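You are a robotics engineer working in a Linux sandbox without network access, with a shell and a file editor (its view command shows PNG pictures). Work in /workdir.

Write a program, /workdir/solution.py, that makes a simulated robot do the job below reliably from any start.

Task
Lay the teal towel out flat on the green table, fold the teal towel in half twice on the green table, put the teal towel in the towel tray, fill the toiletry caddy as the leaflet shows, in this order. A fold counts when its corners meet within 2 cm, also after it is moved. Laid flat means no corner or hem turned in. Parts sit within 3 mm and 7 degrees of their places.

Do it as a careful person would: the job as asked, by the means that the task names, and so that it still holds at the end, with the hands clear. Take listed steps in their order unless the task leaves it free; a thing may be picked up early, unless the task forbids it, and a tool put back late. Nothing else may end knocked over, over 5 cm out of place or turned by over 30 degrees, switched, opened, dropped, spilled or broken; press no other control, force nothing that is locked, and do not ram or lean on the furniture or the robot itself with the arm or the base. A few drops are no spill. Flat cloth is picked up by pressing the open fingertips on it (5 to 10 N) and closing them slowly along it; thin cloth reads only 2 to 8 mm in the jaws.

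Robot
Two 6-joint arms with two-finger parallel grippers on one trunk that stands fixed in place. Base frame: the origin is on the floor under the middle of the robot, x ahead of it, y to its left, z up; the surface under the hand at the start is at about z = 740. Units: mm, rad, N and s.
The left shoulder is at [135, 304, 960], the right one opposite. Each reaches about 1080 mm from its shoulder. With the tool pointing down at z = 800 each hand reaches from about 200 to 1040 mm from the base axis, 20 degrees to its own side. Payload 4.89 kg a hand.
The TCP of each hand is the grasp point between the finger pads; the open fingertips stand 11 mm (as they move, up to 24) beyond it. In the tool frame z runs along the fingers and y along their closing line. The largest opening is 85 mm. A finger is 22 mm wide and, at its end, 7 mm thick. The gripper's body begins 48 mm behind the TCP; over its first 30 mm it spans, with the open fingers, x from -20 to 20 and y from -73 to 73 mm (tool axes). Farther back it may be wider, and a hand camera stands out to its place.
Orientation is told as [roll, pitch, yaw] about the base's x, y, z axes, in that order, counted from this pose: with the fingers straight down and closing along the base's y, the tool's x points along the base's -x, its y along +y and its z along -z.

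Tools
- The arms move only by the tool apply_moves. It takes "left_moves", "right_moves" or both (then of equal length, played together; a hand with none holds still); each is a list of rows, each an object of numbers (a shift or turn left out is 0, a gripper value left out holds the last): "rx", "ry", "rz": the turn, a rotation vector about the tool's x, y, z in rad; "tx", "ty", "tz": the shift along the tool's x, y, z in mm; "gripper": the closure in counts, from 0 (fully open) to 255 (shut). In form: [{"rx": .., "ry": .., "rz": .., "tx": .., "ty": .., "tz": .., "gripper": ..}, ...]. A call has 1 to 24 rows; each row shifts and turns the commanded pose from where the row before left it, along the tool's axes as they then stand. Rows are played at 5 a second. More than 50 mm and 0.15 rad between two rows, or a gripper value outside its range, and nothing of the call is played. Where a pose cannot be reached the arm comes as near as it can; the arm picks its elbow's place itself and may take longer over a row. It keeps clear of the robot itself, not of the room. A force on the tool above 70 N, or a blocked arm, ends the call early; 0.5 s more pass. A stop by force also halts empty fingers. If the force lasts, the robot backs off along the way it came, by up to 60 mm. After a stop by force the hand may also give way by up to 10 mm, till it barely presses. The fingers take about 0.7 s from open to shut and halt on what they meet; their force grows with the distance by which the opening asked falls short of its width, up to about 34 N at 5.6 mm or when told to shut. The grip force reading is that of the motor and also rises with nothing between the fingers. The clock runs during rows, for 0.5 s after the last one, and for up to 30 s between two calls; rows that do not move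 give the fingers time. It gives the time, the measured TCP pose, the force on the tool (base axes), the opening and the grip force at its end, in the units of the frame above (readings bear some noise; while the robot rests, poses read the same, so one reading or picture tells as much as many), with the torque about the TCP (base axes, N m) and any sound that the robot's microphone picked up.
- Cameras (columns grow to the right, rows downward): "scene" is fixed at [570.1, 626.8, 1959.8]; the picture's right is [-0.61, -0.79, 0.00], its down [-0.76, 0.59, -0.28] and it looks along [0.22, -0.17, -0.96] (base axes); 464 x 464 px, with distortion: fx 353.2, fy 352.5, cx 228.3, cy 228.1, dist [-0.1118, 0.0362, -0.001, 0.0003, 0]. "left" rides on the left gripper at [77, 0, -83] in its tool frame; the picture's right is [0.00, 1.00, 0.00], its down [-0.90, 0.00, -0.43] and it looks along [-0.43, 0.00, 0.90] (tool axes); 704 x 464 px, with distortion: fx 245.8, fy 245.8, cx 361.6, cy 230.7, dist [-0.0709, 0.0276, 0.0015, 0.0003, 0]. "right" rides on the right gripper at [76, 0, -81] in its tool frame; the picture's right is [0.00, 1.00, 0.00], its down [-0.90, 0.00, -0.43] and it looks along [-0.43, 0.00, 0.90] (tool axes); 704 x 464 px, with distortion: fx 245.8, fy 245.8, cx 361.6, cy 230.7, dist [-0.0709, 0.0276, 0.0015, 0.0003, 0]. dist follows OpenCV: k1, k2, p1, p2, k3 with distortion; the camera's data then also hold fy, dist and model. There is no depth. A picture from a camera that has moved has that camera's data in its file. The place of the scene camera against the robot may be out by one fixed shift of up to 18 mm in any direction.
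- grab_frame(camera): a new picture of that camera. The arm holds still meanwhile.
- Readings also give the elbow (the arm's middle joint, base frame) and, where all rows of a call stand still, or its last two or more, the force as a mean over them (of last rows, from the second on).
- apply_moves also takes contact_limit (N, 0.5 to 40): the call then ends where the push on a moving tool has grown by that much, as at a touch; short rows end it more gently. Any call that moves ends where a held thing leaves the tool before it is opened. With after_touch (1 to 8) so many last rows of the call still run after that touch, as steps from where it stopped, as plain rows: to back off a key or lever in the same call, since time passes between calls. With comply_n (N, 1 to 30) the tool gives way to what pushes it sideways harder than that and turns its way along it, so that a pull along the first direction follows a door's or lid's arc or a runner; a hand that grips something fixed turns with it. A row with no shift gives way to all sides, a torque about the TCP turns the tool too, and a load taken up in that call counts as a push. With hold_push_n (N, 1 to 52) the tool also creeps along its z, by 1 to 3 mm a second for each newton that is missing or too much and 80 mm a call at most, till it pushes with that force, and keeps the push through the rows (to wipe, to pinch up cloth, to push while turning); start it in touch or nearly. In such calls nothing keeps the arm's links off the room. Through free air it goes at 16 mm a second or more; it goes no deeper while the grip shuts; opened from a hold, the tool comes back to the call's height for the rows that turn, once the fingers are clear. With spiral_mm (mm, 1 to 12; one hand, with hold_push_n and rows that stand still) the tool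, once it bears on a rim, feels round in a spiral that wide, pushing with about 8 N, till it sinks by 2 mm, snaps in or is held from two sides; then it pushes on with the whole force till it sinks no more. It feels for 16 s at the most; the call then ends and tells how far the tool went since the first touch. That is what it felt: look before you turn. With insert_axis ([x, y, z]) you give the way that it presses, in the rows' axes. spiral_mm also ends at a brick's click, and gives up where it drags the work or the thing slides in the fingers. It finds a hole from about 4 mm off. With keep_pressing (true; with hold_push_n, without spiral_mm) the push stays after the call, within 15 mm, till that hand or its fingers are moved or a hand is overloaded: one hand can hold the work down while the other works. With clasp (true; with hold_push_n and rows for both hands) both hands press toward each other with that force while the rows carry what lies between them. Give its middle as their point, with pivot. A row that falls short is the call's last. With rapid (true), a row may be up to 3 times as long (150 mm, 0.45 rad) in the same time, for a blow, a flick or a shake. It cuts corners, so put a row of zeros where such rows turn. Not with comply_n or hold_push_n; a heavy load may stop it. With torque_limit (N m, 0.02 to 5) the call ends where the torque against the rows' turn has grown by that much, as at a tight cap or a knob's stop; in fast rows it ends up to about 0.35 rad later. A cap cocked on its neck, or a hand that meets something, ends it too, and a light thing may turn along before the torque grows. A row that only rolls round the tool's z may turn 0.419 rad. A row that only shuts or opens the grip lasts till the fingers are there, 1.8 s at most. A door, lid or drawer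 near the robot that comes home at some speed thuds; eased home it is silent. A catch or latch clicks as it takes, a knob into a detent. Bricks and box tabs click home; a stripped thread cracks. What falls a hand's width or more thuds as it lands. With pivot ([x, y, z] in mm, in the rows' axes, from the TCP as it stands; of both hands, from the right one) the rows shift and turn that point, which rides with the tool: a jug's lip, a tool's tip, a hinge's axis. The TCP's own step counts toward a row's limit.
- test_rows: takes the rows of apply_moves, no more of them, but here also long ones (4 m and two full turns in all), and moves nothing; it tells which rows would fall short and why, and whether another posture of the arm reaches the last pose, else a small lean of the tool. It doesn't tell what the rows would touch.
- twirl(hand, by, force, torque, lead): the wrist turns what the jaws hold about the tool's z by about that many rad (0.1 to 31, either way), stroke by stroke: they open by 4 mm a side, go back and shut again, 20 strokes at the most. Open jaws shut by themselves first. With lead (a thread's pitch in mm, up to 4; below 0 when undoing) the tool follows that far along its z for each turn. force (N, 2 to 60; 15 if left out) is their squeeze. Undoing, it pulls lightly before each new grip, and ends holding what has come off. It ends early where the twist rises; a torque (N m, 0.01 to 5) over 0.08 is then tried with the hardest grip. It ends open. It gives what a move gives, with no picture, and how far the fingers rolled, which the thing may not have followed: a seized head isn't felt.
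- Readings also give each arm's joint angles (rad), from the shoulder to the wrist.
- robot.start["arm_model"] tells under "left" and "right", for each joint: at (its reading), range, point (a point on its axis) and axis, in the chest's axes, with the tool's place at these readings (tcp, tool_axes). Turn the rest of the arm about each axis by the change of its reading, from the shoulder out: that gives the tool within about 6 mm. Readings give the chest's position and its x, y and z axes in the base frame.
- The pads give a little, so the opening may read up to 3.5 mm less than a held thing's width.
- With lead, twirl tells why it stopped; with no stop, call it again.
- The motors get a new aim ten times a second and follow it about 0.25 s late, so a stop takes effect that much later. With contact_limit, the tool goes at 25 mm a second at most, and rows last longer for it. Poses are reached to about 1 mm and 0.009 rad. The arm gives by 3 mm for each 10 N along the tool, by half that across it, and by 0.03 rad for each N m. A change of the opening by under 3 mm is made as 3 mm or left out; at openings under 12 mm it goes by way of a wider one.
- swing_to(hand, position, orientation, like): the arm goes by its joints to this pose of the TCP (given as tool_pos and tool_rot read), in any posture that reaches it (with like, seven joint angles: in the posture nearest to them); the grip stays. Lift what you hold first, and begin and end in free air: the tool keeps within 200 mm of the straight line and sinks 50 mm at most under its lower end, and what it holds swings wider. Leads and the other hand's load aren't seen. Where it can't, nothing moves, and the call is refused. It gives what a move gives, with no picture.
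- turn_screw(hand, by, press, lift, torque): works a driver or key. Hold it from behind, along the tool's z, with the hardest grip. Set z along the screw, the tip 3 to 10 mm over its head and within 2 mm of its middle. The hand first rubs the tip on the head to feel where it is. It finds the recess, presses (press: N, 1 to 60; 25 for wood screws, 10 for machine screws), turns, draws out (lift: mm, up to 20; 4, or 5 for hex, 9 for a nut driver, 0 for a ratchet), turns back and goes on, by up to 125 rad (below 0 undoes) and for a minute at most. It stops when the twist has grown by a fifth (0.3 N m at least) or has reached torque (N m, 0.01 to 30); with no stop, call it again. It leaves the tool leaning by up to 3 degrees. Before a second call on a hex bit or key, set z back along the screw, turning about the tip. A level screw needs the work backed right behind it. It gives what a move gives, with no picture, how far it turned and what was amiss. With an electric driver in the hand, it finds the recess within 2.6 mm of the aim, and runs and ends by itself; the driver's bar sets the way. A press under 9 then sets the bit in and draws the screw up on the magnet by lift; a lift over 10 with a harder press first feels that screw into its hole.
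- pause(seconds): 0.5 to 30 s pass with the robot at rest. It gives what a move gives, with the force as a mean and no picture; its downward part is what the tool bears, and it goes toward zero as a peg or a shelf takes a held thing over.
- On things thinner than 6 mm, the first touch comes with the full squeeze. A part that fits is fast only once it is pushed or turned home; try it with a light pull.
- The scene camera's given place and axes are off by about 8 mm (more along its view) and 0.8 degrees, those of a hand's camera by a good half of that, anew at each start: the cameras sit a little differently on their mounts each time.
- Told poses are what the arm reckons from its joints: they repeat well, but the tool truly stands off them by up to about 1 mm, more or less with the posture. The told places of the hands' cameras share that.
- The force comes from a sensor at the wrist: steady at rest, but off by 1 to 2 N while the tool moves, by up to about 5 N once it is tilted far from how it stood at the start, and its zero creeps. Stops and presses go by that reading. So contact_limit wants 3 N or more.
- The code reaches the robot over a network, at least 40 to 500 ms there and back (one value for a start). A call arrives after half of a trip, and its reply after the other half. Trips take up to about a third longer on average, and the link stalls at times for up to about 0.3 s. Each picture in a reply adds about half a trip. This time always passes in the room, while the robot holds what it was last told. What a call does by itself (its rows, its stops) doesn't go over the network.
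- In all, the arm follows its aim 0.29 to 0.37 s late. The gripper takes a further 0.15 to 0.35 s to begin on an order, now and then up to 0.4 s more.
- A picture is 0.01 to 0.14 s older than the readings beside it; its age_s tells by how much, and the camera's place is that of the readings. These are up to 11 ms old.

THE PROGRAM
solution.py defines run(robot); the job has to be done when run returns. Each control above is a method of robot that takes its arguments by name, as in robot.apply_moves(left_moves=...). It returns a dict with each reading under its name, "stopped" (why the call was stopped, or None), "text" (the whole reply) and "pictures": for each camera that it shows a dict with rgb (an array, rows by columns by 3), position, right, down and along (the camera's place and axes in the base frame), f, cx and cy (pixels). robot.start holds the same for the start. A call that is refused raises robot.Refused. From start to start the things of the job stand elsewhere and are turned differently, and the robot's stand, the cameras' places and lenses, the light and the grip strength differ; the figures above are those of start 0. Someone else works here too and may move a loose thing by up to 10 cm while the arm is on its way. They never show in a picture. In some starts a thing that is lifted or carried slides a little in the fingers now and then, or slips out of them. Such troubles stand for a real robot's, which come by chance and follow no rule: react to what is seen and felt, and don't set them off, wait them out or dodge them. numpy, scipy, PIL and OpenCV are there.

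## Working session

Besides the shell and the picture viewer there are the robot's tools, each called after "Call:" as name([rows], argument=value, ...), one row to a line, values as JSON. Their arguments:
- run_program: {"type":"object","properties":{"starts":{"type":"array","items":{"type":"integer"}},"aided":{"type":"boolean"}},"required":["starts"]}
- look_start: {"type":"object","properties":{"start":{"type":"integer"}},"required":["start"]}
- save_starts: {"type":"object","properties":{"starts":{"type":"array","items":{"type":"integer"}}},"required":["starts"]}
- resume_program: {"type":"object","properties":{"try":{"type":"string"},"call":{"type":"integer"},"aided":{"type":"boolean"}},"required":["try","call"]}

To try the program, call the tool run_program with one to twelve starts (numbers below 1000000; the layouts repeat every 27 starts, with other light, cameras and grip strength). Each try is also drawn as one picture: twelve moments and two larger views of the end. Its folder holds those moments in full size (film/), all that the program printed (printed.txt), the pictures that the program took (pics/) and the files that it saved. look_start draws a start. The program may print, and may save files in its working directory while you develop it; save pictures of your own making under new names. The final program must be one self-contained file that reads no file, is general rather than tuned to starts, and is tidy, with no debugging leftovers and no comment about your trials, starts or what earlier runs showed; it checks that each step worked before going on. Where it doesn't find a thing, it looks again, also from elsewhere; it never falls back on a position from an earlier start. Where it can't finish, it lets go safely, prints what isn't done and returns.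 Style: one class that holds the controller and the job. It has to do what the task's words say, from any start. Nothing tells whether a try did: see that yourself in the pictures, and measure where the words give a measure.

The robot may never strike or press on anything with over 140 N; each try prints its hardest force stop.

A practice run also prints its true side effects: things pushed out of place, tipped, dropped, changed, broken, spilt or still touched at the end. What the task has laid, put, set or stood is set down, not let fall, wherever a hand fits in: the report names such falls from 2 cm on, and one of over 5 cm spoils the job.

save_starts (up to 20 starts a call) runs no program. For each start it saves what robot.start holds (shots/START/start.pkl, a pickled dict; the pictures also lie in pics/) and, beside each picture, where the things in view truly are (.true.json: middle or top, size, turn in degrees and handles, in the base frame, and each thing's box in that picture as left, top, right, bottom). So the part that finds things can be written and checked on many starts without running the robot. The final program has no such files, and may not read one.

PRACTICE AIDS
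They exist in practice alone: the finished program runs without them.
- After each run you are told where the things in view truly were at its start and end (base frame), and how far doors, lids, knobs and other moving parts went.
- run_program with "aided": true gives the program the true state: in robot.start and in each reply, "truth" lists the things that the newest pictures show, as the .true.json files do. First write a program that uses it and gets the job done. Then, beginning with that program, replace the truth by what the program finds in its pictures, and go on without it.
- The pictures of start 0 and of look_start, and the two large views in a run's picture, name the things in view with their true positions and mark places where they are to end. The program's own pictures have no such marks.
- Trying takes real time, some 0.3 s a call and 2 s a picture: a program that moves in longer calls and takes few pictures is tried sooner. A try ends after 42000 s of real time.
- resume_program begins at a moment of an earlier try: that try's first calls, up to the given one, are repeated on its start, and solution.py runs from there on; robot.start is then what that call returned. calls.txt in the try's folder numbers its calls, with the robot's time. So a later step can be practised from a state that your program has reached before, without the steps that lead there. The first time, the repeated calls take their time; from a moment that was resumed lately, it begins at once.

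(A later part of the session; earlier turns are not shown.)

Call:
run_program(starts=[0,1,9,12,13,16,22,3], aided=true)

```text
start 0: the program ran to its end; ended at 461 s after 159 calls; force stops 0; side effects: none; picture: runs/044_start0/film.png
truly, at the start (base frame, mm): teal towel middle [816.0, 455.0, 764.0], its own corners [[929.0, 456.0, 743.0], [792.0, 402.0, 742.0], [774.0, 332.0, 749.0], [836.0, 606.0, 746.0]], 26% lying open; green table top [958.0, 315.0, 740.0], turned -135.0 degrees; towel tray inside top [1087.0, 709.0, 746.0], turned -140.0 degrees; toiletry caddy middle [656.0, 150.0, 759.0], turned -135.0 degrees; shampoo bottle middle [634.0, 284.0, 787.0], turned -135.0 degrees; conditioner bottle middle [497.0, 162.0, 787.0], turned -158.0 degrees; shower gel bottle middle [578.0, 228.0, 787.0], turned -135.0 degrees; body lotion bottle middle [460.0, 209.0, 787.0], turned -175.0 degrees; soap dish middle [585.0, 333.0, 759.0], turned -135.0 degrees; lavender soap middle [535.0, 383.0, 758.0], turned -135.0 degrees; cotton bud pot middle [533.0, 260.0, 774.0], turned -112.0 degrees; pot lid middle [456.0, 320.0, 757.0], turned -138.0 degrees; lip balm tin middle [400.0, 268.0, 760.0], turned -82.0 degrees; toiletries board middle [580.0, 226.0, 744.0], turned -135.0 degrees
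truly, at the end (base frame, mm): teal towel middle [818.0, 381.0, 743.0], its own corners [[883.0, 133.0, 747.0], [566.0, 402.0, 747.0], [758.0, 631.0, 743.0], [1068.0, 356.0, 750.0]], 100% lying open; green table top [958.0, 315.0, 740.0], turned -135.0 degrees; towel tray inside top [1087.0, 709.0, 746.0], turned -140.0 degrees; toiletry caddy middle [656.0, 150.0, 759.0], turned -135.0 degrees; shampoo bottle middle [634.0, 284.0, 787.0], turned -135.0 degrees; shower gel bottle middle [578.0, 228.0, 787.0], turned -135.0 degrees; soap dish middle [585.0, 333.0, 759.0], turned -135.0 degrees; lavender soap middle [535.0, 383.0, 758.0], turned -135.0 degrees; cotton bud pot middle [533.0, 260.0, 774.0], turned -112.0 degrees; pot lid middle [456.0, 320.0, 757.0], turned -138.0 degrees; lip balm tin middle [400.0, 268.0, 760.0], turned -82.0 degrees; caddy leaflet middle [1043.0, 43.0, 873.0], turned -149.0 degrees; toiletries board middle [580.0, 226.0, 744.0], turned -135.0 degrees; towel tray middle [1087.0, 709.0, 754.0], turned -140.0 degrees
FAILED time

start 1: the program ran to its end; ended at 554 s after 179 calls; force stops 0; side effects: none; picture: runs/044_start1/film.png
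truly, at the start (base frame, mm): teal towel middle [851.0, 278.0, 765.0], its own corners [[964.0, 280.0, 743.0], [827.0, 225.0, 742.0], [810.0, 155.0, 750.0], [864.0, 405.0, 777.0]], 26% lying open; green table top [993.0, 138.0, 740.0], turned -135.0 degrees; towel tray inside top [1042.0, 469.0, 746.0], turned -111.0 degrees; toiletry caddy middle [656.0, -51.0, 759.0], turned -134.0 degrees; shampoo bottle middle [670.0, 107.0, 787.0], turned -135.0 degrees; conditioner bottle middle [558.0, -5.0, 787.0], turned -135.0 degrees; shower gel bottle middle [600.0, 67.0, 787.0], turned 122.0 degrees; body lotion bottle middle [506.0, 14.0, 787.0], turned 58.0 degrees; soap dish middle [620.0, 156.0, 759.0], turned -135.0 degrees; lavender soap middle [571.0, 206.0, 758.0], turned -135.0 degrees; cotton bud pot middle [554.0, 105.0, 774.0], turned 158.0 degrees; pot lid middle [515.0, 150.0, 757.0], turned -135.0 degrees; lip balm tin middle [453.0, 126.0, 760.0], turned 142.0 degrees; toiletries board middle [615.0, 50.0, 744.0], turned -135.0 degrees
truly, at the end (base frame, mm): teal towel middle [839.0, 171.0, 756.0], its own corners [[843.0, 157.0, 752.0], [724.0, 268.0, 748.0], [807.0, 287.0, 743.0], [957.0, 103.0, 774.0]], 29% lying open; green table top [993.0, 138.0, 740.0], turned -135.0 degrees; towel tray inside top [1042.0, 471.0, 746.0], turned -111.0 degrees; toiletry caddy middle [656.0, -51.0, 759.0], turned -134.0 degrees; shampoo bottle middle [670.0, 107.0, 787.0], turned -135.0 degrees; conditioner bottle middle [558.0, -5.0, 787.0], turned -135.0 degrees; shower gel bottle middle [600.0, 67.0, 787.0], turned 122.0 degrees; body lotion bottle middle [506.0, 14.0, 787.0], turned 58.0 degrees; soap dish middle [620.0, 156.0, 759.0], turned -135.0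 degrees; lavender soap middle [571.0, 206.0, 758.0], turned -135.0 degrees; cotton bud pot middle [554.0, 105.0, 774.0], turned 158.0 degrees; pot lid middle [515.0, 150.0, 757.0], turned -135.0 degrees; lip balm tin middle [453.0, 126.0, 760.0], turned 142.0 degrees; caddy leaflet middle [1140.0, -88.0, 873.0], turned -136.0 degrees; toiletries board middle [615.0, 50.0, 744.0], turned -135.0 degrees; towel tray middle [1042.0, 471.0, 754.0], turned -111.0 degrees
Trying again: the towel slipped from the fingers.
FAILED time

start 9: the program ran to its end; ended at 498 s after 166 calls; force stops 0; side effects: none; picture: runs/044_start9/film.png
truly, at the start (base frame, mm): teal towel middle [851.0, 349.0, 764.0], its own corners [[964.0, 350.0, 743.0], [827.0, 296.0, 742.0], [810.0, 226.0, 749.0], [872.0, 500.0, 746.0]], 26% lying open; green table top [993.0, 209.0, 740.0], turned -135.0 degrees; towel tray inside top [1063.0, 575.0, 746.0], turned -137.0 degrees; toiletry caddy middle [670.0, -3.0, 759.0], turned 135.0 degrees; shampoo bottle middle [670.0, 178.0, 787.0], turned -135.0 degrees; conditioner bottle middle [430.0, 167.0, 787.0], turned -70.0 degrees; shower gel bottle middle [614.0, 122.0, 787.0], turned -135.0 degrees; body lotion bottle middle [518.0, 103.0, 787.0], turned -35.0 degrees; soap dish middle [620.0, 227.0, 759.0], turned -135.0 degrees; lavender soap middle [571.0, 277.0, 758.0], turned -135.0 degrees; cotton bud pot middle [564.0, 171.0, 774.0], turned -135.0 degrees; pot lid middle [506.0, 235.0, 757.0], turned 156.0 degrees; lip balm tin middle [465.0, 124.0, 760.0], turned 33.0 degrees; toiletries board middle [615.0, 120.0, 744.0], turned -135.0 degrees
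truly, at the end (base frame, mm): teal towel middle [839.0, 285.0, 757.0], its own corners [[900.0, 138.0, 745.0], [720.0, 451.0, 758.0], [885.0, 317.0, 743.0], [970.0, 180.0, 753.0]], 34% lying open; green table top [993.0, 209.0, 740.0], turned -135.0 degrees; towel tray inside top [1063.0, 575.0, 746.0], turned -137.0 degrees; toiletry caddy middle [670.0, -3.0, 759.0], turned 135.0 degrees; shampoo bottle middle [670.0, 178.0, 787.0], turned -135.0 degrees; conditioner bottle middle [430.0, 167.0, 787.0], turned -70.0 degrees; shower gel bottle middle [614.0, 122.0, 787.0], turned -135.0 degrees; body lotion bottle middle [518.0, 103.0, 787.0], turned -35.0 degrees; soap dish middle [620.0, 227.0, 759.0], turned -135.0 degrees; lavender soap middle [571.0, 277.0, 758.0], turned -135.0 degrees; cotton bud pot middle [564.0, 171.0, 774.0], turned -135.0 degrees; pot lid middle [506.0, 235.0, 757.0], turned 156.0 degrees; lip balm tin middle [465.0, 124.0, 760.0], turned 33.0 degrees; caddy leaflet middle [1095.0, -46.0, 873.0], turned -141.0 degrees; toiletries board middle [615.0, 120.0, 744.0], turned -135.0 degrees; towel tray middle [1063.0, 575.0, 754.0], turned -137.0 degrees
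Trying again: the towel slipped from the fingers.
FAILED time

start 12: the program ran to its end; ended at 486 s after 159 calls; force stops 0; side effects: none; picture: runs/044_start12/film.png
truly, at the start (base frame, mm): teal towel middle [851.0, 278.0, 764.0], its own corners [[964.0, 280.0, 743.0], [827.0, 225.0, 742.0], [810.0, 155.0, 749.0], [872.0, 429.0, 746.0]], 26% lying open; green table top [993.0, 138.0, 740.0], turned -135.0 degrees; towel tray inside top [1104.0, 468.0, 746.0], turned -163.0 degrees; toiletry caddy middle [726.0, 9.0, 759.0], turned 47.0 degrees; shampoo bottle middle [670.0, 107.0, 787.0], turned -135.0 degrees; conditioner bottle middle [578.0, -52.0, 787.0], turned -100.0 degrees; shower gel bottle middle [614.0, 51.0, 787.0], turned -135.0 degrees; body lotion bottle middle [507.0, 21.0, 787.0], turned 30.0 degrees; soap dish middle [620.0, 156.0, 759.0], turned -135.0 degrees; lavender soap middle [571.0, 206.0, 758.0], turned -135.0 degrees; cotton bud pot middle [564.0, 100.0, 774.0], turned -135.0 degrees; pot lid middle [515.0, 150.0, 757.0], turned -135.0 degrees; lip balm tin middle [463.0, 105.0, 760.0], turned 67.0 degrees; toiletries board middle [615.0, 49.0, 744.0], turned -135.0 degrees
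truly, at the end (base frame, mm): teal towel middle [875.0, 197.0, 755.0], its own corners [[979.0, 203.0, 743.0], [717.0, 248.0, 751.0], [859.0, 302.0, 746.0], [970.0, 154.0, 764.0]], 34% lying open; green table top [993.0, 138.0, 740.0], turned -135.0 degrees; towel tray inside top [1104.0, 468.0, 746.0], turned -163.0 degrees; toiletry caddy middle [726.0, 9.0, 759.0], turned 47.0 degrees; shampoo bottle middle [670.0, 107.0, 787.0], turned -135.0 degrees; conditioner bottle middle [578.0, -52.0, 787.0], turned -100.0 degrees; shower gel bottle middle [614.0, 51.0, 787.0], turned -135.0 degrees; body lotion bottle middle [507.0, 21.0, 787.0], turned 30.0 degrees; soap dish middle [620.0, 156.0, 759.0], turned -135.0 degrees; lavender soap middle [571.0, 206.0, 758.0], turned -135.0 degrees; cotton bud pot middle [564.0, 100.0, 774.0], turned -135.0 degrees; pot lid middle [515.0, 150.0, 757.0], turned -135.0 degrees; lip balm tin middle [463.0, 105.0, 760.0], turned 67.0 degrees; caddy leaflet middle [1132.0, -100.0, 873.0], turned -145.0 degrees; toiletries board middle [615.0, 49.0, 744.0], turned -135.0 degrees; towel tray middle [1104.0, 468.0, 754.0], turned -163.0 degrees
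Trying again: the towel slipped from the fingers.
FAILED time

start 13: the program ran to its end; ended at 542 s after 169 calls; force stops 0; side effects: none; picture: runs/044_start13/film.png
truly, at the start (base frame, mm): teal towel middle [816.0, 455.0, 764.0], its own corners [[929.0, 456.0, 743.0], [792.0, 402.0, 742.0], [774.0, 332.0, 749.0], [836.0, 606.0, 746.0]], 26% lying open; green table top [958.0, 315.0, 740.0], turned -135.0 degrees; towel tray inside top [1056.0, 699.0, 746.0], turned -130.0 degrees; toiletry caddy middle [656.0, 150.0, 759.0], turned -135.0 degrees; shampoo bottle middle [634.0, 284.0, 787.0], turned -135.0 degrees; conditioner bottle middle [426.0, 168.0, 755.0], turned -54.0 degrees; shower gel bottle middle [578.0, 228.0, 787.0], turned -135.0 degrees; body lotion bottle middle [543.0, 182.0, 787.0], turned 100.0 degrees; soap dish middle [585.0, 333.0, 759.0], turned -135.0 degrees; lavender soap middle [535.0, 383.0, 758.0], turned -135.0 degrees; cotton bud pot middle [529.0, 277.0, 774.0], turned -135.0 degrees; pot lid middle [474.0, 338.0, 757.0], turned -75.0 degrees; lip balm tin middle [431.0, 257.0, 760.0], turned 171.0 degrees; toiletries board middle [580.0, 226.0, 744.0], turned -135.0 degrees
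truly, at the end (base frame, mm): teal towel middle [816.0, 388.0, 743.0], its own corners [[879.0, 140.0, 746.0], [566.0, 409.0, 743.0], [758.0, 638.0, 743.0], [1064.0, 357.0, 751.0]], 99% lying open; green table top [958.0, 315.0, 740.0], turned -135.0 degrees; towel tray inside top [1056.0, 699.0, 746.0], turned -130.0 degrees; toiletry caddy middle [656.0, 150.0, 759.0], turned -135.0 degrees; shampoo bottle middle [634.0, 284.0, 787.0], turned -135.0 degrees; shower gel bottle middle [578.0, 228.0, 787.0], turned -135.0 degrees; body lotion bottle middle [543.0, 182.0, 787.0], turned 100.0 degrees; soap dish middle [585.0, 333.0, 759.0], turned -135.0 degrees; lavender soap middle [535.0, 383.0, 758.0], turned -135.0 degrees; cotton bud pot middle [529.0, 277.0, 774.0], turned -135.0 degrees; pot lid middle [474.0, 338.0, 757.0], turned -75.0 degrees; lip balm tin middle [431.0, 257.0, 760.0], turned 171.0 degrees; caddy leaflet middle [1084.0, 135.0, 873.0], turned -136.0 degrees; toiletries board middle [580.0, 226.0, 744.0], turned -135.0 degrees; towel tray middle [1056.0, 699.0, 754.0], turned -130.0 degrees
FAILED time

start 16: the program ran to its end; ended at 505 s after 168 calls; force stops 0; side effects: none; picture: runs/044_start16/film.png
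truly, at the start (base frame, mm): teal towel middle [887.0, 243.0, 764.0], its own corners [[1000.0, 244.0, 743.0], [863.0, 190.0, 742.0], [845.0, 120.0, 749.0], [907.0, 394.0, 746.0]], 26% lying open; green table top [1029.0, 103.0, 740.0], turned -135.0 degrees; towel tray inside top [1111.0, 481.0, 746.0], turned -115.0 degrees; toiletry caddy middle [679.0, -137.0, 759.0], turned -140.0 degrees; shampoo bottle middle [655.0, 110.0, 787.0], turned 79.0 degrees; conditioner bottle middle [623.0, -23.0, 787.0], turned -148.0 degrees; shower gel bottle middle [789.0, -22.0, 787.0], turned -44.0 degrees; body lotion bottle middle [518.0, -4.0, 787.0], turned -161.0 degrees; soap dish middle [600.0, 60.0, 759.0], turned 53.0 degrees; lavender soap middle [606.0, 171.0, 758.0], turned -135.0 degrees; cotton bud pot middle [729.0, 11.0, 774.0], turned 41.0 degrees; pot lid middle [535.0, 110.0, 757.0], turned -161.0 degrees; lip balm tin middle [494.0, 59.0, 760.0], turned -135.0 degrees; toiletries board middle [651.0, 14.0, 744.0], turned -135.0 degrees
truly, at the end (base frame, mm): teal towel middle [886.0, 173.0, 744.0], its own corners [[640.0, 185.0, 744.0], [889.0, -23.0, 749.0], [1079.0, 194.0, 751.0], [826.0, 418.0, 744.0]], 90% lying open; green table top [1029.0, 103.0, 740.0], turned -135.0 degrees; towel tray inside top [1111.0, 481.0, 746.0], turned -115.0 degrees; toiletry caddy middle [679.0, -137.0, 759.0], turned -140.0 degrees; shampoo bottle middle [655.0, 110.0, 787.0], turned 79.0 degrees; conditioner bottle middle [623.0, -23.0, 787.0], turned -148.0 degrees; shower gel bottle middle [789.0, -22.0, 787.0], turned -44.0 degrees; body lotion bottle middle [518.0, -4.0, 787.0], turned -161.0 degrees; soap dish middle [600.0, 60.0, 759.0], turned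 53.0 degrees; lavender soap middle [606.0, 171.0, 758.0], turned -135.0 degrees; cotton bud pot middle [729.0, 11.0, 774.0], turned 41.0 degrees; pot lid middle [535.0, 110.0, 757.0], turned -161.0 degrees; lip balm tin middle [494.0, 59.0, 760.0], turned -135.0 degrees; caddy leaflet middle [1119.0, -150.0, 873.0], turned -126.0 degrees; toiletries board middle [651.0, 14.0, 744.0], turned -135.0 degrees; towel tray middle [1111.0, 481.0, 754.0], turned -115.0 degrees
FAILED time

start 22: the program ran to its end; ended at 456 s after 157 calls; force stops 0; side effects: none; picture: runs/044_start22/film.png
truly, at the start (base frame, mm): teal towel middle [816.0, 455.0, 764.0], its own corners [[929.0, 456.0, 743.0], [792.0, 402.0, 742.0], [774.0, 332.0, 749.0], [836.0, 606.0, 746.0]], 26% lying open; green table top [958.0, 315.0, 740.0], turned -135.0 degrees; towel tray inside top [1060.0, 661.0, 746.0], turned -118.0 degrees; toiletry caddy middle [714.0, 178.0, 759.0], turned 64.0 degrees; shampoo bottle middle [634.0, 284.0, 787.0], turned -135.0 degrees; conditioner bottle middle [543.0, 116.0, 787.0], turned -21.0 degrees; shower gel bottle middle [578.0, 228.0, 787.0], turned -135.0 degrees; body lotion bottle middle [491.0, 226.0, 787.0], turned -167.0 degrees; soap dish middle [585.0, 333.0, 759.0], turned -135.0 degrees; lavender soap middle [525.0, 383.0, 758.0], turned 160.0 degrees; cotton bud pot middle [529.0, 277.0, 774.0], turned -135.0 degrees; pot lid middle [479.0, 327.0, 757.0], turned -135.0 degrees; lip balm tin middle [454.0, 272.0, 760.0], turned -59.0 degrees; toiletries board middle [580.0, 226.0, 744.0], turned -135.0 degrees
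truly, at the end (base frame, mm): teal towel middle [856.0, 427.0, 743.0], its own corners [[785.0, 673.0, 743.0], [1105.0, 416.0, 753.0], [931.0, 184.0, 743.0], [605.0, 434.0, 748.0]], 99% lying open; green table top [958.0, 315.0, 740.0], turned -135.0 degrees; towel tray inside top [1060.0, 661.0, 746.0], turned -118.0 degrees; toiletry caddy middle [714.0, 178.0, 759.0], turned 64.0 degrees; shampoo bottle middle [634.0, 284.0, 787.0], turned -135.0 degrees; conditioner bottle middle [543.0, 116.0, 787.0], turned -21.0 degrees; shower gel bottle middle [578.0, 228.0, 787.0], turned -135.0 degrees; soap dish middle [585.0, 333.0, 759.0], turned -135.0 degrees; lavender soap middle [525.0, 383.0, 758.0], turned 160.0 degrees; cotton bud pot middle [529.0, 277.0, 774.0], turned -135.0 degrees; caddy leaflet middle [1151.0, 168.0, 873.0], turned -130.0 degrees; towel tray middle [1060.0, 661.0, 754.0], turned -118.0 degrees; toiletries board middle [580.0, 226.0, 744.0], turned -135.0 degrees
FAILED time

start 3: the program ran to its end; ended at 485 s after 157 calls; force stops 0; side effects: none; picture: runs/044_start3/film.png
truly, at the start (base frame, mm): teal towel middle [887.0, 242.0, 764.0], its own corners [[1000.0, 244.0, 743.0], [863.0, 189.0, 742.0], [845.0, 120.0, 749.0], [907.0, 394.0, 746.0]], 26% lying open; green table top [1029.0, 103.0, 740.0], turned -135.0 degrees; towel tray inside top [1122.0, 451.0, 746.0], turned -159.0 degrees; toiletry caddy middle [708.0, -75.0, 759.0], turned -137.0 degrees; shampoo bottle middle [692.0, 60.0, 787.0], turned -137.0 degrees; conditioner bottle middle [576.0, -24.0, 787.0], turned -43.0 degrees; shower gel bottle middle [655.0, 14.0, 787.0], turned -96.0 degrees; body lotion bottle middle [528.0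, 5.0, 787.0], turned -137.0 degrees; soap dish middle [645.0, 111.0, 759.0], turned -137.0 degrees; lavender soap middle [597.0, 163.0, 758.0], turned -137.0 degrees; cotton bud pot middle [587.0, 58.0, 774.0], turned -137.0 degrees; pot lid middle [539.0, 110.0, 757.0], turned -137.0 degrees; lip balm tin middle [504.0, 57.0, 760.0], turned -47.0 degrees; toiletries board middle [635.0, 5.0, 744.0], turned -137.0 degrees
truly, at the end (base frame, mm): teal towel middle [875.0, 166.0, 743.0], its own corners [[624.0, 191.0, 746.0], [932.0, -85.0, 746.0], [1123.0, 135.0, 749.0], [821.0, 416.0, 747.0]], 100% lying open; green table top [1029.0, 103.0, 740.0], turned -135.0 degrees; towel tray inside top [1122.0, 451.0, 746.0], turned -159.0 degrees; toiletry caddy middle [708.0, -75.0, 759.0], turned -137.0 degrees; shampoo bottle middle [692.0, 60.0, 787.0], turned -137.0 degrees; conditioner bottle middle [576.0, -24.0, 787.0], turned -43.0 degrees; shower gel bottle middle [655.0, 14.0, 787.0], turned -96.0 degrees; body lotion bottle middle [528.0, 5.0, 787.0], turned -137.0 degrees; soap dish middle [645.0, 111.0, 759.0], turned -137.0 degrees; lavender soap middle [597.0, 163.0, 758.0], turned -137.0 degrees; cotton bud pot middle [587.0, 58.0, 774.0], turned -137.0 degrees; pot lid middle [539.0, 110.0, 757.0], turned -137.0 degrees; lip balm tin middle [504.0, 57.0, 760.0], turned -47.0 degrees; caddy leaflet middle [1201.0, -35.0, 873.0], turned -133.0 degrees; toiletries board middle [635.0, 5.0, 744.0], turned -137.0 degrees; towel tray middle [1122.0, 451.0, 754.0], turned -159.0 degrees
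FAILED time
```

```bash
cd /workdir && python3 dev/oo.py 044; grep EXP runs/044_start*/log.txt | cut -c1-220
```

```text
044_start0
 #42 op0.26  Pl6.9 e7 Rc20 o2.1 Lc(22,212,380,450) T493 flap[222, 353] Pl5.5 T252 T237 T233 T249 T241 T262
 #103 op1.0  Pl6.4 e7 Rc15 o2.3 Lc(42,252,371,476) T499 flap[258, 360] Pl5.5 T274 T260 T259 T264 T257 T275
044_start1
 #42 op0.26  Pl7.4 e6 Rc32 o2.3 Lc(106,207,226,315) T368 flap[239, 344]
 #69 op0.48  Pl6.6 e5 Rc19 o2.0 Lc(46,104,212,289) T345 flap[229, 256]
 #95 op0.26  Pl13.3 e301 e5 Rc27 o2.0 Lc(30,99,208,211) T216 flap[107, 234]
 #127 op0.45  Pl4.7 e8 Rc35 o2.0 Lc(44,246,372,472) T499 flap[250, 357] Pl3.5 T273 T244 T227 T241 !the towel slipped from t
044_start3
 #42 op0.26  Pl5.9 e9 Rc18 o2.7 Lc(22,205,378,449) T499 flap[230, 363] Pl3.2 T270 T248 T228 T227 T229 T274
 #102 op0.99  Pl6.8 e8 Rc14 o2.4 Lc(33,247,325,423) T491 flap[257, 374] Pl5.7 T270 T269 T261 T271 T262 T272
044_start9
 #42 op0.26  Pl6.1 e99 e6 Rc27 o2.3 Lc(23,230,333,442) T489 flap[195, 359] Pl2.9 T242 T227 T220 T231 T223 T254
 #112 op0.65  Pl6.4 e5 Rc26 o2.3 Lc(39,244,366,464) T500 flap[244, 364] Pl6.1 T264 T239 T224 T243 !the towel slipped from t
044_start12
 #42 op0.26  Pl6.4 e2 Rc23 o2.0 Lc(19,207,378,449) T499 flap[213, 353] Pl2.8 T260 T239 T224 T223 T229 T271
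 #102 op0.97  Pl6.8 e1 Rc27 o2.0 Lc(39,247,365,472) T500 flap[250, 361] Pl6.0 T277 T253 T247 T267 T250 !the towel slipped from t
044_start13
 #42 op0.26  Pl6.7 e6 e4 Rc22 o2.9 Lc(24,242,354,451) T498 flap[255, 387] Pl6.1 T277 T260 T261 T260 T263 T274
 #113 op0.96  Pl4.8 e8 Rc29 o2.4 Lc(47,247,366,468) T500 flap[250, 359] Pl6.7 T260 T248 T249 T261 T251 T264
044_start16
 #42 op0.26  Pl6.9 e3 Rc24 o2.0 Lc(23,207,379,449) T498 flap[215, 355] Pl6.4 T268 T243 T220 T222 T230 T287
 #102 op1.0  Pl7.6 e20 e12 Rc24 o2.8 Lc(22,239,353,464) T496 flap[246, 326] Pl6.9 T263 T254 T239 T254 T241 T262
044_start22
 #42 op0.26  Pl6.7 e6 Rc18 o1.9 Lc(21,212,380,450) T492 flap[224, 358] Pl5.5 T248 T236 T235 T254 T244 T264
 #102 op1.0  Pl6.5 e7 Rc21 o2.4 Lc(44,229,341,436) T475 flap[227, 364] Pl6.0 T245 T236 T240 T248 T238 T262
runs/044_start0/log.txt:EXP roll 0.0 T252 hang (-300,10,-364) (-8,-4,-393) lay (-277,-340,-113) (21,-342,-116) open 0.83
runs/044_start0/log.txt:EXP roll 1.6 T236 hang (-261,46,-383) (15,7,-393) lay (-254,-362,-114) (43,-343,-117) open 0.83
runs/044_start0/log.txt:EXP roll 3.1 T233 hang (-233,76,-396) (33,1,-391) lay (-284,-336,-115) (14,-341,-118) open 0.83
runs/044_start0/log.txt:EXP roll 4.7 T248 hang (-234,122,-366) (15,10,-393) lay (-303,-278,-94) (-25,-327,-117) open 0.77
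runs/044_start0/log.txt:EXP roll 3.1 T241 hang (-239,64,-400) (37,-17,-391) lay (-276,-343,-114) (22,-341,-117) open 0.86
runs/044_start0/log.txt:EXP roll 0.0 T261 hang (-295,42,-364) (-12,8,-392) lay (-271,-343,-114) (27,-341,-117) open 0.84
runs/044_start0/log.txt:EXP roll 0.0 T274 hang (-287,-47,-364) (-2,-15,-391) lay (-291,-318,-114) (8,-334,-117) open 0.81
runs/044_start0/log.txt:EXP roll 1.6 T260 hang (-298,-42,-361) (-8,-17,-392) lay (-292,-314,-115) (6,-336,-117) open 0.79
runs/044_start0/log.txt:EXP roll 3.1 T259 hang (-305,29,-343) (-17,-3,-391) lay (-302,-252,-83) (-38,-315,-117) open 0.72
runs/044_start0/log.txt:EXP roll 4.7 T264 hang (-267,66,-326) (-32,20,-389) lay (-321,-200,-87) (-57,-299,-117) open 0.65
runs/044_start0/log.txt:EXP roll 3.1 T256 hang (-289,37,-347) (-11,-9,-391) lay (-302,-261,-92) (-30,-324,-118) open 0.73
runs/044_start0/log.txt:EXP roll 0.0 T275 hang (-291,-29,-370) (1,-13,-392) lay (-298,-313,-113) (1,-333,-117) open 0.82
runs/044_start1/log.txt:EXP roll 0.0 T273 hang (-296,-28,-360) (-6,-9,-393) lay (-286,-319,-114) (12,-334,-117) open 0.8
runs/044_start1/log.txt:EXP roll 1.6 T244 hang (-293,-42,-353) (-4,-26,-393) lay (-277,-333,-114) (21,-344,-117) open 0.79
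runs/044_start1/log.txt:EXP roll 3.1 T227 hang (-285,11,-367) (7,-30,-393) lay (-293,-308,-113) (4,-342,-116) open 0.79
runs/044_start12/log.txt:EXP roll 0.0 T260 hang (-273,-84,-347) (-46,-10,-407) lay (-307,-331,-112) (-12,-358,-117) open 0.84
runs/044_start12/log.txt:EXP roll 1.6 T239 hang (-298,35,-373) (-21,3,-409) lay (-286,-351,-112) (10,-357,-116) open 0.84
runs/044_start12/log.txt:EXP roll 3.1 T223 hang (-283,64,-384) (-9,16,-409) lay (-299,-344,-112) (-2,-361,-116) open 0.83
runs/044_start12/log.txt:EXP roll 4.7 T222 hang (-265,119,-361) (-18,23,-409) lay (-331,-294,-107) (-42,-351,-116) open 0.8
runs/044_start12/log.txt:EXP roll 3.1 T229 hang (-267,83,-386) (0,13,-410) lay (-295,-346,-112) (1,-361,-115) open 0.84
runs/044_start12/log.txt:EXP roll 0.0 T271 hang (-331,12,-361) (-45,12,-409) lay (-308,-334,-113) (-11,-357,-116) open 0.85
runs/044_start12/log.txt:EXP roll 0.0 T276 hang (-285,-50,-360) (-7,-15,-391) lay (-297,-308,-111) (0,-330,-117) open 0.8
runs/044_start12/log.txt:EXP roll 1.6 T252 hang (-291,-69,-356) (-11,-15,-393) lay (-280,-332,-111) (17,-339,-117) open 0.8
runs/044_start12/log.txt:EXP roll 3.1 T246 hang (-294,10,-355) (-15,-2,-393) lay (-321,-278,-111) (-29,-331,-116) open 0.76
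runs/044_start12/log.txt:EXP roll 4.7 T267 hang (-297,19,-317) (-59,27,-387) lay (-337,-212,-99) (-59,-295,-116) open 0.65
runs/044_start12/log.txt:EXP roll 3.1 T250 hang (-284,53,-341) (-28,2,-394) lay (-327,-260,-111) (-37,-324,-117) open 0.74
runs/044_start13/log.txt:EXP roll 0.0 T277 hang (-329,71,-348) (-57,-10,-411) lay (-311,-314,-86) (-34,-355,-117) open 0.8
runs/044_start13/log.txt:EXP roll 1.6 T260 hang (-314,77,-335) (-61,4,-412) lay (-311,-297,-77) (-47,-353,-118) open 0.77
runs/044_start13/log.txt:EXP roll 3.1 T261 hang (-295,77,-329) (-69,-11,-411) lay (-300,-278,-69) (-57,-349,-117) open 0.73
runs/044_start13/log.txt:EXP roll 4.7 T260 hang (-274,80,-317) (-85,17,-408) lay (-293,-238,-59) (-73,-327,-119) open 0.67
runs/044_start13/log.txt:EXP roll 3.1 T262 hang (-301,66,-326) (-68,-5,-412) lay (-298,-265,-70) (-61,-343,-119) open 0.71
runs/044_start13/log.txt:EXP roll 0.0 T274 hang (-332,40,-355) (-48,17,-414) lay (-310,-313,-89) (-33,-356,-117) open 0.81
runs/044_start13/log.txt:EXP roll 0.0 T259 hang (-262,97,-326) (-26,-46,-388) lay (-294,-308,-118) (3,-334,-118) open 0.8
runs/044_start13/log.txt:EXP roll 1.6 T247 hang (-289,45,-348) (-11,-17,-393) lay (-291,-313,-117) (6,-339,-117) open 0.78
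runs/044_start13/log.txt:EXP roll 3.1 T248 hang (-297,45,-341) (-21,-11,-392) lay (-303,-262,-85) (-30,-322,-117) open 0.73
runs/044_start13/log.txt:EXP roll 4.7 T260 hang (-258,77,-323) (-48,-7,-388) lay (-302,-220,-88) (-42,-302,-119) open 0.67
runs/044_start13/log.txt:EXP roll 3.1 T251 hang (-289,25,-353) (-10,-18,-392) lay (-299,-283,-112) (-11,-323,-117) open 0.75
runs/044_start13/log.txt:EXP roll 0.0 T263 hang (-282,40,-372) (6,-23,-393) lay (-289,-320,-116) (9,-338,-116) open 0.82
runs/044_start16/log.txt:EXP roll 0.0 T267 hang (-319,-41,-359) (-35,-12,-412) lay (-302,-335,-112) (-7,-358,-117) open 0.84
runs/044_start16/log.txt:EXP roll 1.6 T243 hang (-310,26,-373) (-28,11,-412) lay (-285,-355,-114) (13,-358,-116) open 0.85
runs/044_start16/log.txt:EXP roll 3.1 T220 hang (-287,60,-387) (-5,25,-412) lay (-289,-354,-115) (8,-365,-117) open 0.83
runs/044_start16/log.txt:EXP roll 4.7 T222 hang (-289,93,-364) (-17,30,-411) lay (-319,-290,-95) (-36,-353,-116) open 0.78
runs/044_start16/log.txt:EXP roll 3.1 T229 hang (-279,53,-391) (6,9,-412) lay (-288,-352,-115) (9,-364,-117) open 0.85
runs/044_start16/log.txt:EXP roll 0.0 T286 hang (-323,11,-373) (-31,5,-410) lay (-304,-340,-115) (-8,-358,-117) open 0.86
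runs/044_start16/log.txt:EXP roll 0.0 T263 hang (-286,-62,-344) (-15,3,-391) lay (-301,-299,-115) (-6,-330,-116) open 0.78
runs/044_start16/log.txt:EXP roll 1.6 T254 hang (-293,-58,-337) (-21,40,-388) lay (-306,-293,-106) (-13,-336,-116) open 0.77
runs/044_start16/log.txt:EXP roll 3.1 T239 hang (-294,-28,-331) (-13,11,-392) lay (-309,-278,-104) (-20,-340,-116) open 0.74
runs/044_start16/log.txt:EXP roll 4.7 T253 hang (-226,-64,-286) (-63,41,-382) lay (-353,-181,-107) (-82,-294,-115) open 0.64
runs/044_start16/log.txt:EXP roll 3.1 T241 hang (-304,-9,-324) (-18,-14,-391) lay (-308,-270,-103) (-22,-338,-115) open 0.73
runs/044_start16/log.txt:EXP roll 0.0 T261 hang (-291,-37,-355) (-2,-14,-392) lay (-301,-301,-116) (-7,-334,-116) open 0.8
runs/044_start22/log.txt:EXP roll 0.0 T247 hang (-274,75,-361) (-5,5,-392) lay (-312,-301,-113) (-18,-341,-118) open 0.82
runs/044_start22/log.txt:EXP roll 1.6 T236 hang (-238,90,-382) (26,15,-391) lay (-295,-327,-113) (1,-347,-117) open 0.82
runs/044_start22/log.txt:EXP roll 3.1 T234 hang (-228,103,-396) (37,20,-391) lay (-313,-307,-114) (-18,-346,-118) open 0.84
runs/044_start22/log.txt:EXP roll 4.7 T254 hang (-242,138,-371) (12,29,-393) lay (-267,-266,-116) (-65,-331,-116) open 0.73
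runs/044_start22/log.txt:EXP roll 3.1 T243 hang (-205,97,-399) (41,7,-392) lay (-240,-315,-116) (-17,-345,-116) open 0.77
runs/044_start22/log.txt:EXP roll 0.0 T263 hang (-244,80,-366) (-10,10,-394) lay (-316,-303,-114) (-21,-340,-117) open 0.84
runs/044_start22/log.txt:EXP roll 0.0 T245 hang (-298,-4,-357) (-4,-11,-392) lay (-307,-298,-114) (-11,-339,-117) open 0.82
runs/044_start22/log.txt:EXP roll 1.6 T236 hang (-273,36,-383) (19,29,-391) lay (-292,-325,-114) (5,-348,-117) open 0.83
runs/044_start22/log.txt:EXP roll 3.1 T239 hang (-229,103,-388) (35,18,-390) lay (-328,-278,-109) (-37,-344,-114) open 0.8
runs/044_start22/log.txt:EXP roll 4.7 T247 hang (-189,158,-342) (-1,30,-391) lay (-192,-226,-117) (-100,-317,-117) open 0.62
runs/044_start22/log.txt:EXP roll 3.1 T238 hang (-226,94,-390) (45,20,-390) lay (-307,-303,-112) (-12,-343,-117) open 0.82
runs/044_start22/log.txt:EXP roll 0.0 T262 hang (-282,54,-363) (-4,-17,-393) lay (-313,-300,-112) (-18,-339,-117) open 0.81
runs/044_start3/log.txt:EXP roll 0.0 T269 hang (-308,11,-377) (-24,2,-412) lay (-301,-339,-114) (-6,-357,-115) open 0.85
runs/044_start3/log.txt:EXP roll 1.6 T247 hang (-304,12,-384) (-17,-4,-412) lay (-290,-353,-117) (8,-366,-118) open 0.86
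runs/044_start3/log.txt:EXP roll 3.1 T228 hang (-241,93,-387) (5,16,-411) lay (-298,-338,-115) (-1,-365,-115) open 0.82
runs/044_start3/log.txt:EXP roll 4.7 T226 hang (-190,118,-371) (-5,19,-412) lay (-163,-307,-117) (-39,-358,-117) open 0.66
runs/044_start3/log.txt:EXP roll 3.1 T229 hang (-237,86,-386) (2,20,-412) lay (-296,-338,-114) (2,-364,-116) open 0.82
runs/044_start3/log.txt:EXP roll 0.0 T273 hang (-313,15,-380) (-21,3,-413) lay (-302,-340,-116) (-5,-359,-117) open 0.86
runs/044_start3/log.txt:EXP roll 0.0 T270 hang (-260,98,-351) (-5,4,-391) lay (-299,-310,-115) (-2,-333,-113) open 0.8
runs/044_start3/log.txt:EXP roll 1.6 T269 hang (-260,110,-329) (-31,10,-392) lay (-174,-274,-117) (-43,-331,-113) open 0.65
runs/044_start3/log.txt:EXP roll 3.1 T260 hang (-132,20,-321) (-37,15,-390) lay (-150,-279,-117) (-35,-337,-113) open 0.63
runs/044_start3/log.txt:EXP roll 4.7 T271 hang (-152,3,-300) (-72,-5,-384) lay (-142,-210,-117) (-104,-303,-113) open 0.53
runs/044_start3/log.txt:EXP roll 3.1 T261 hang (-114,14,-317) (-32,12,-391) lay (-134,-269,-117) (-37,-334,-113) open 0.61
runs/044_start3/log.txt:EXP roll 0.0 T272 hang (-275,60,-365) (-1,-11,-394) lay (-295,-316,-115) (3,-337,-114) open 0.82
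runs/044_start9/log.txt:EXP roll 0.0 T242 hang (-39,17,-273) (-75,26,-404) lay (-39,-229,-116) (-82,-343,-116) open 0.47
runs/044_start9/log.txt:EXP roll 1.6 T227 hang (-68,-12,-291) (-79,-12,-406) lay (-45,-251,-116) (-63,-353,-116) open 0.49
runs/044_start9/log.txt:EXP roll 3.1 T219 hang (-46,7,-284) (-79,20,-403) lay (-53,-220,-116) (-105,-336,-116) open 0.46
runs/044_start9/log.txt:EXP roll 4.7 T231 hang (-66,2,-286) (-100,2,-402) lay (-71,-194,-116) (-145,-312,-116) open 0.44
runs/044_start9/log.txt:EXP roll 3.1 T222 hang (-50,6,-290) (-72,18,-404) lay (-51,-217,-117) (-111,-334,-117) open 0.45
runs/044_start9/log.txt:EXP roll 0.0 T253 hang (-81,-1,-298) (-71,7,-407) lay (-68,-238,-116) (-82,-342,-116) open 0.5
runs/044_start9/log.txt:EXP roll 0.0 T264 hang (-272,-36,-368) (11,-21,-392) lay (-288,-307,-111) (8,-328,-118) open 0.79
runs/044_start9/log.txt:EXP roll 1.6 T238 hang (-261,-69,-362) (13,-36,-391) lay (-256,-346,-109) (41,-342,-116) open 0.8
runs/044_start9/log.txt:EXP roll 3.1 T224 hang (-252,-33,-380) (34,-24,-391) lay (-273,-325,-109) (23,-340,-116) open 0.79
runs/044_start9/log.txt:EXP roll 4.7 T243 hang (-264,-13,-362) (14,-37,-391) lay (-300,-282,-107) (-11,-340,-116) open 0.77
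```

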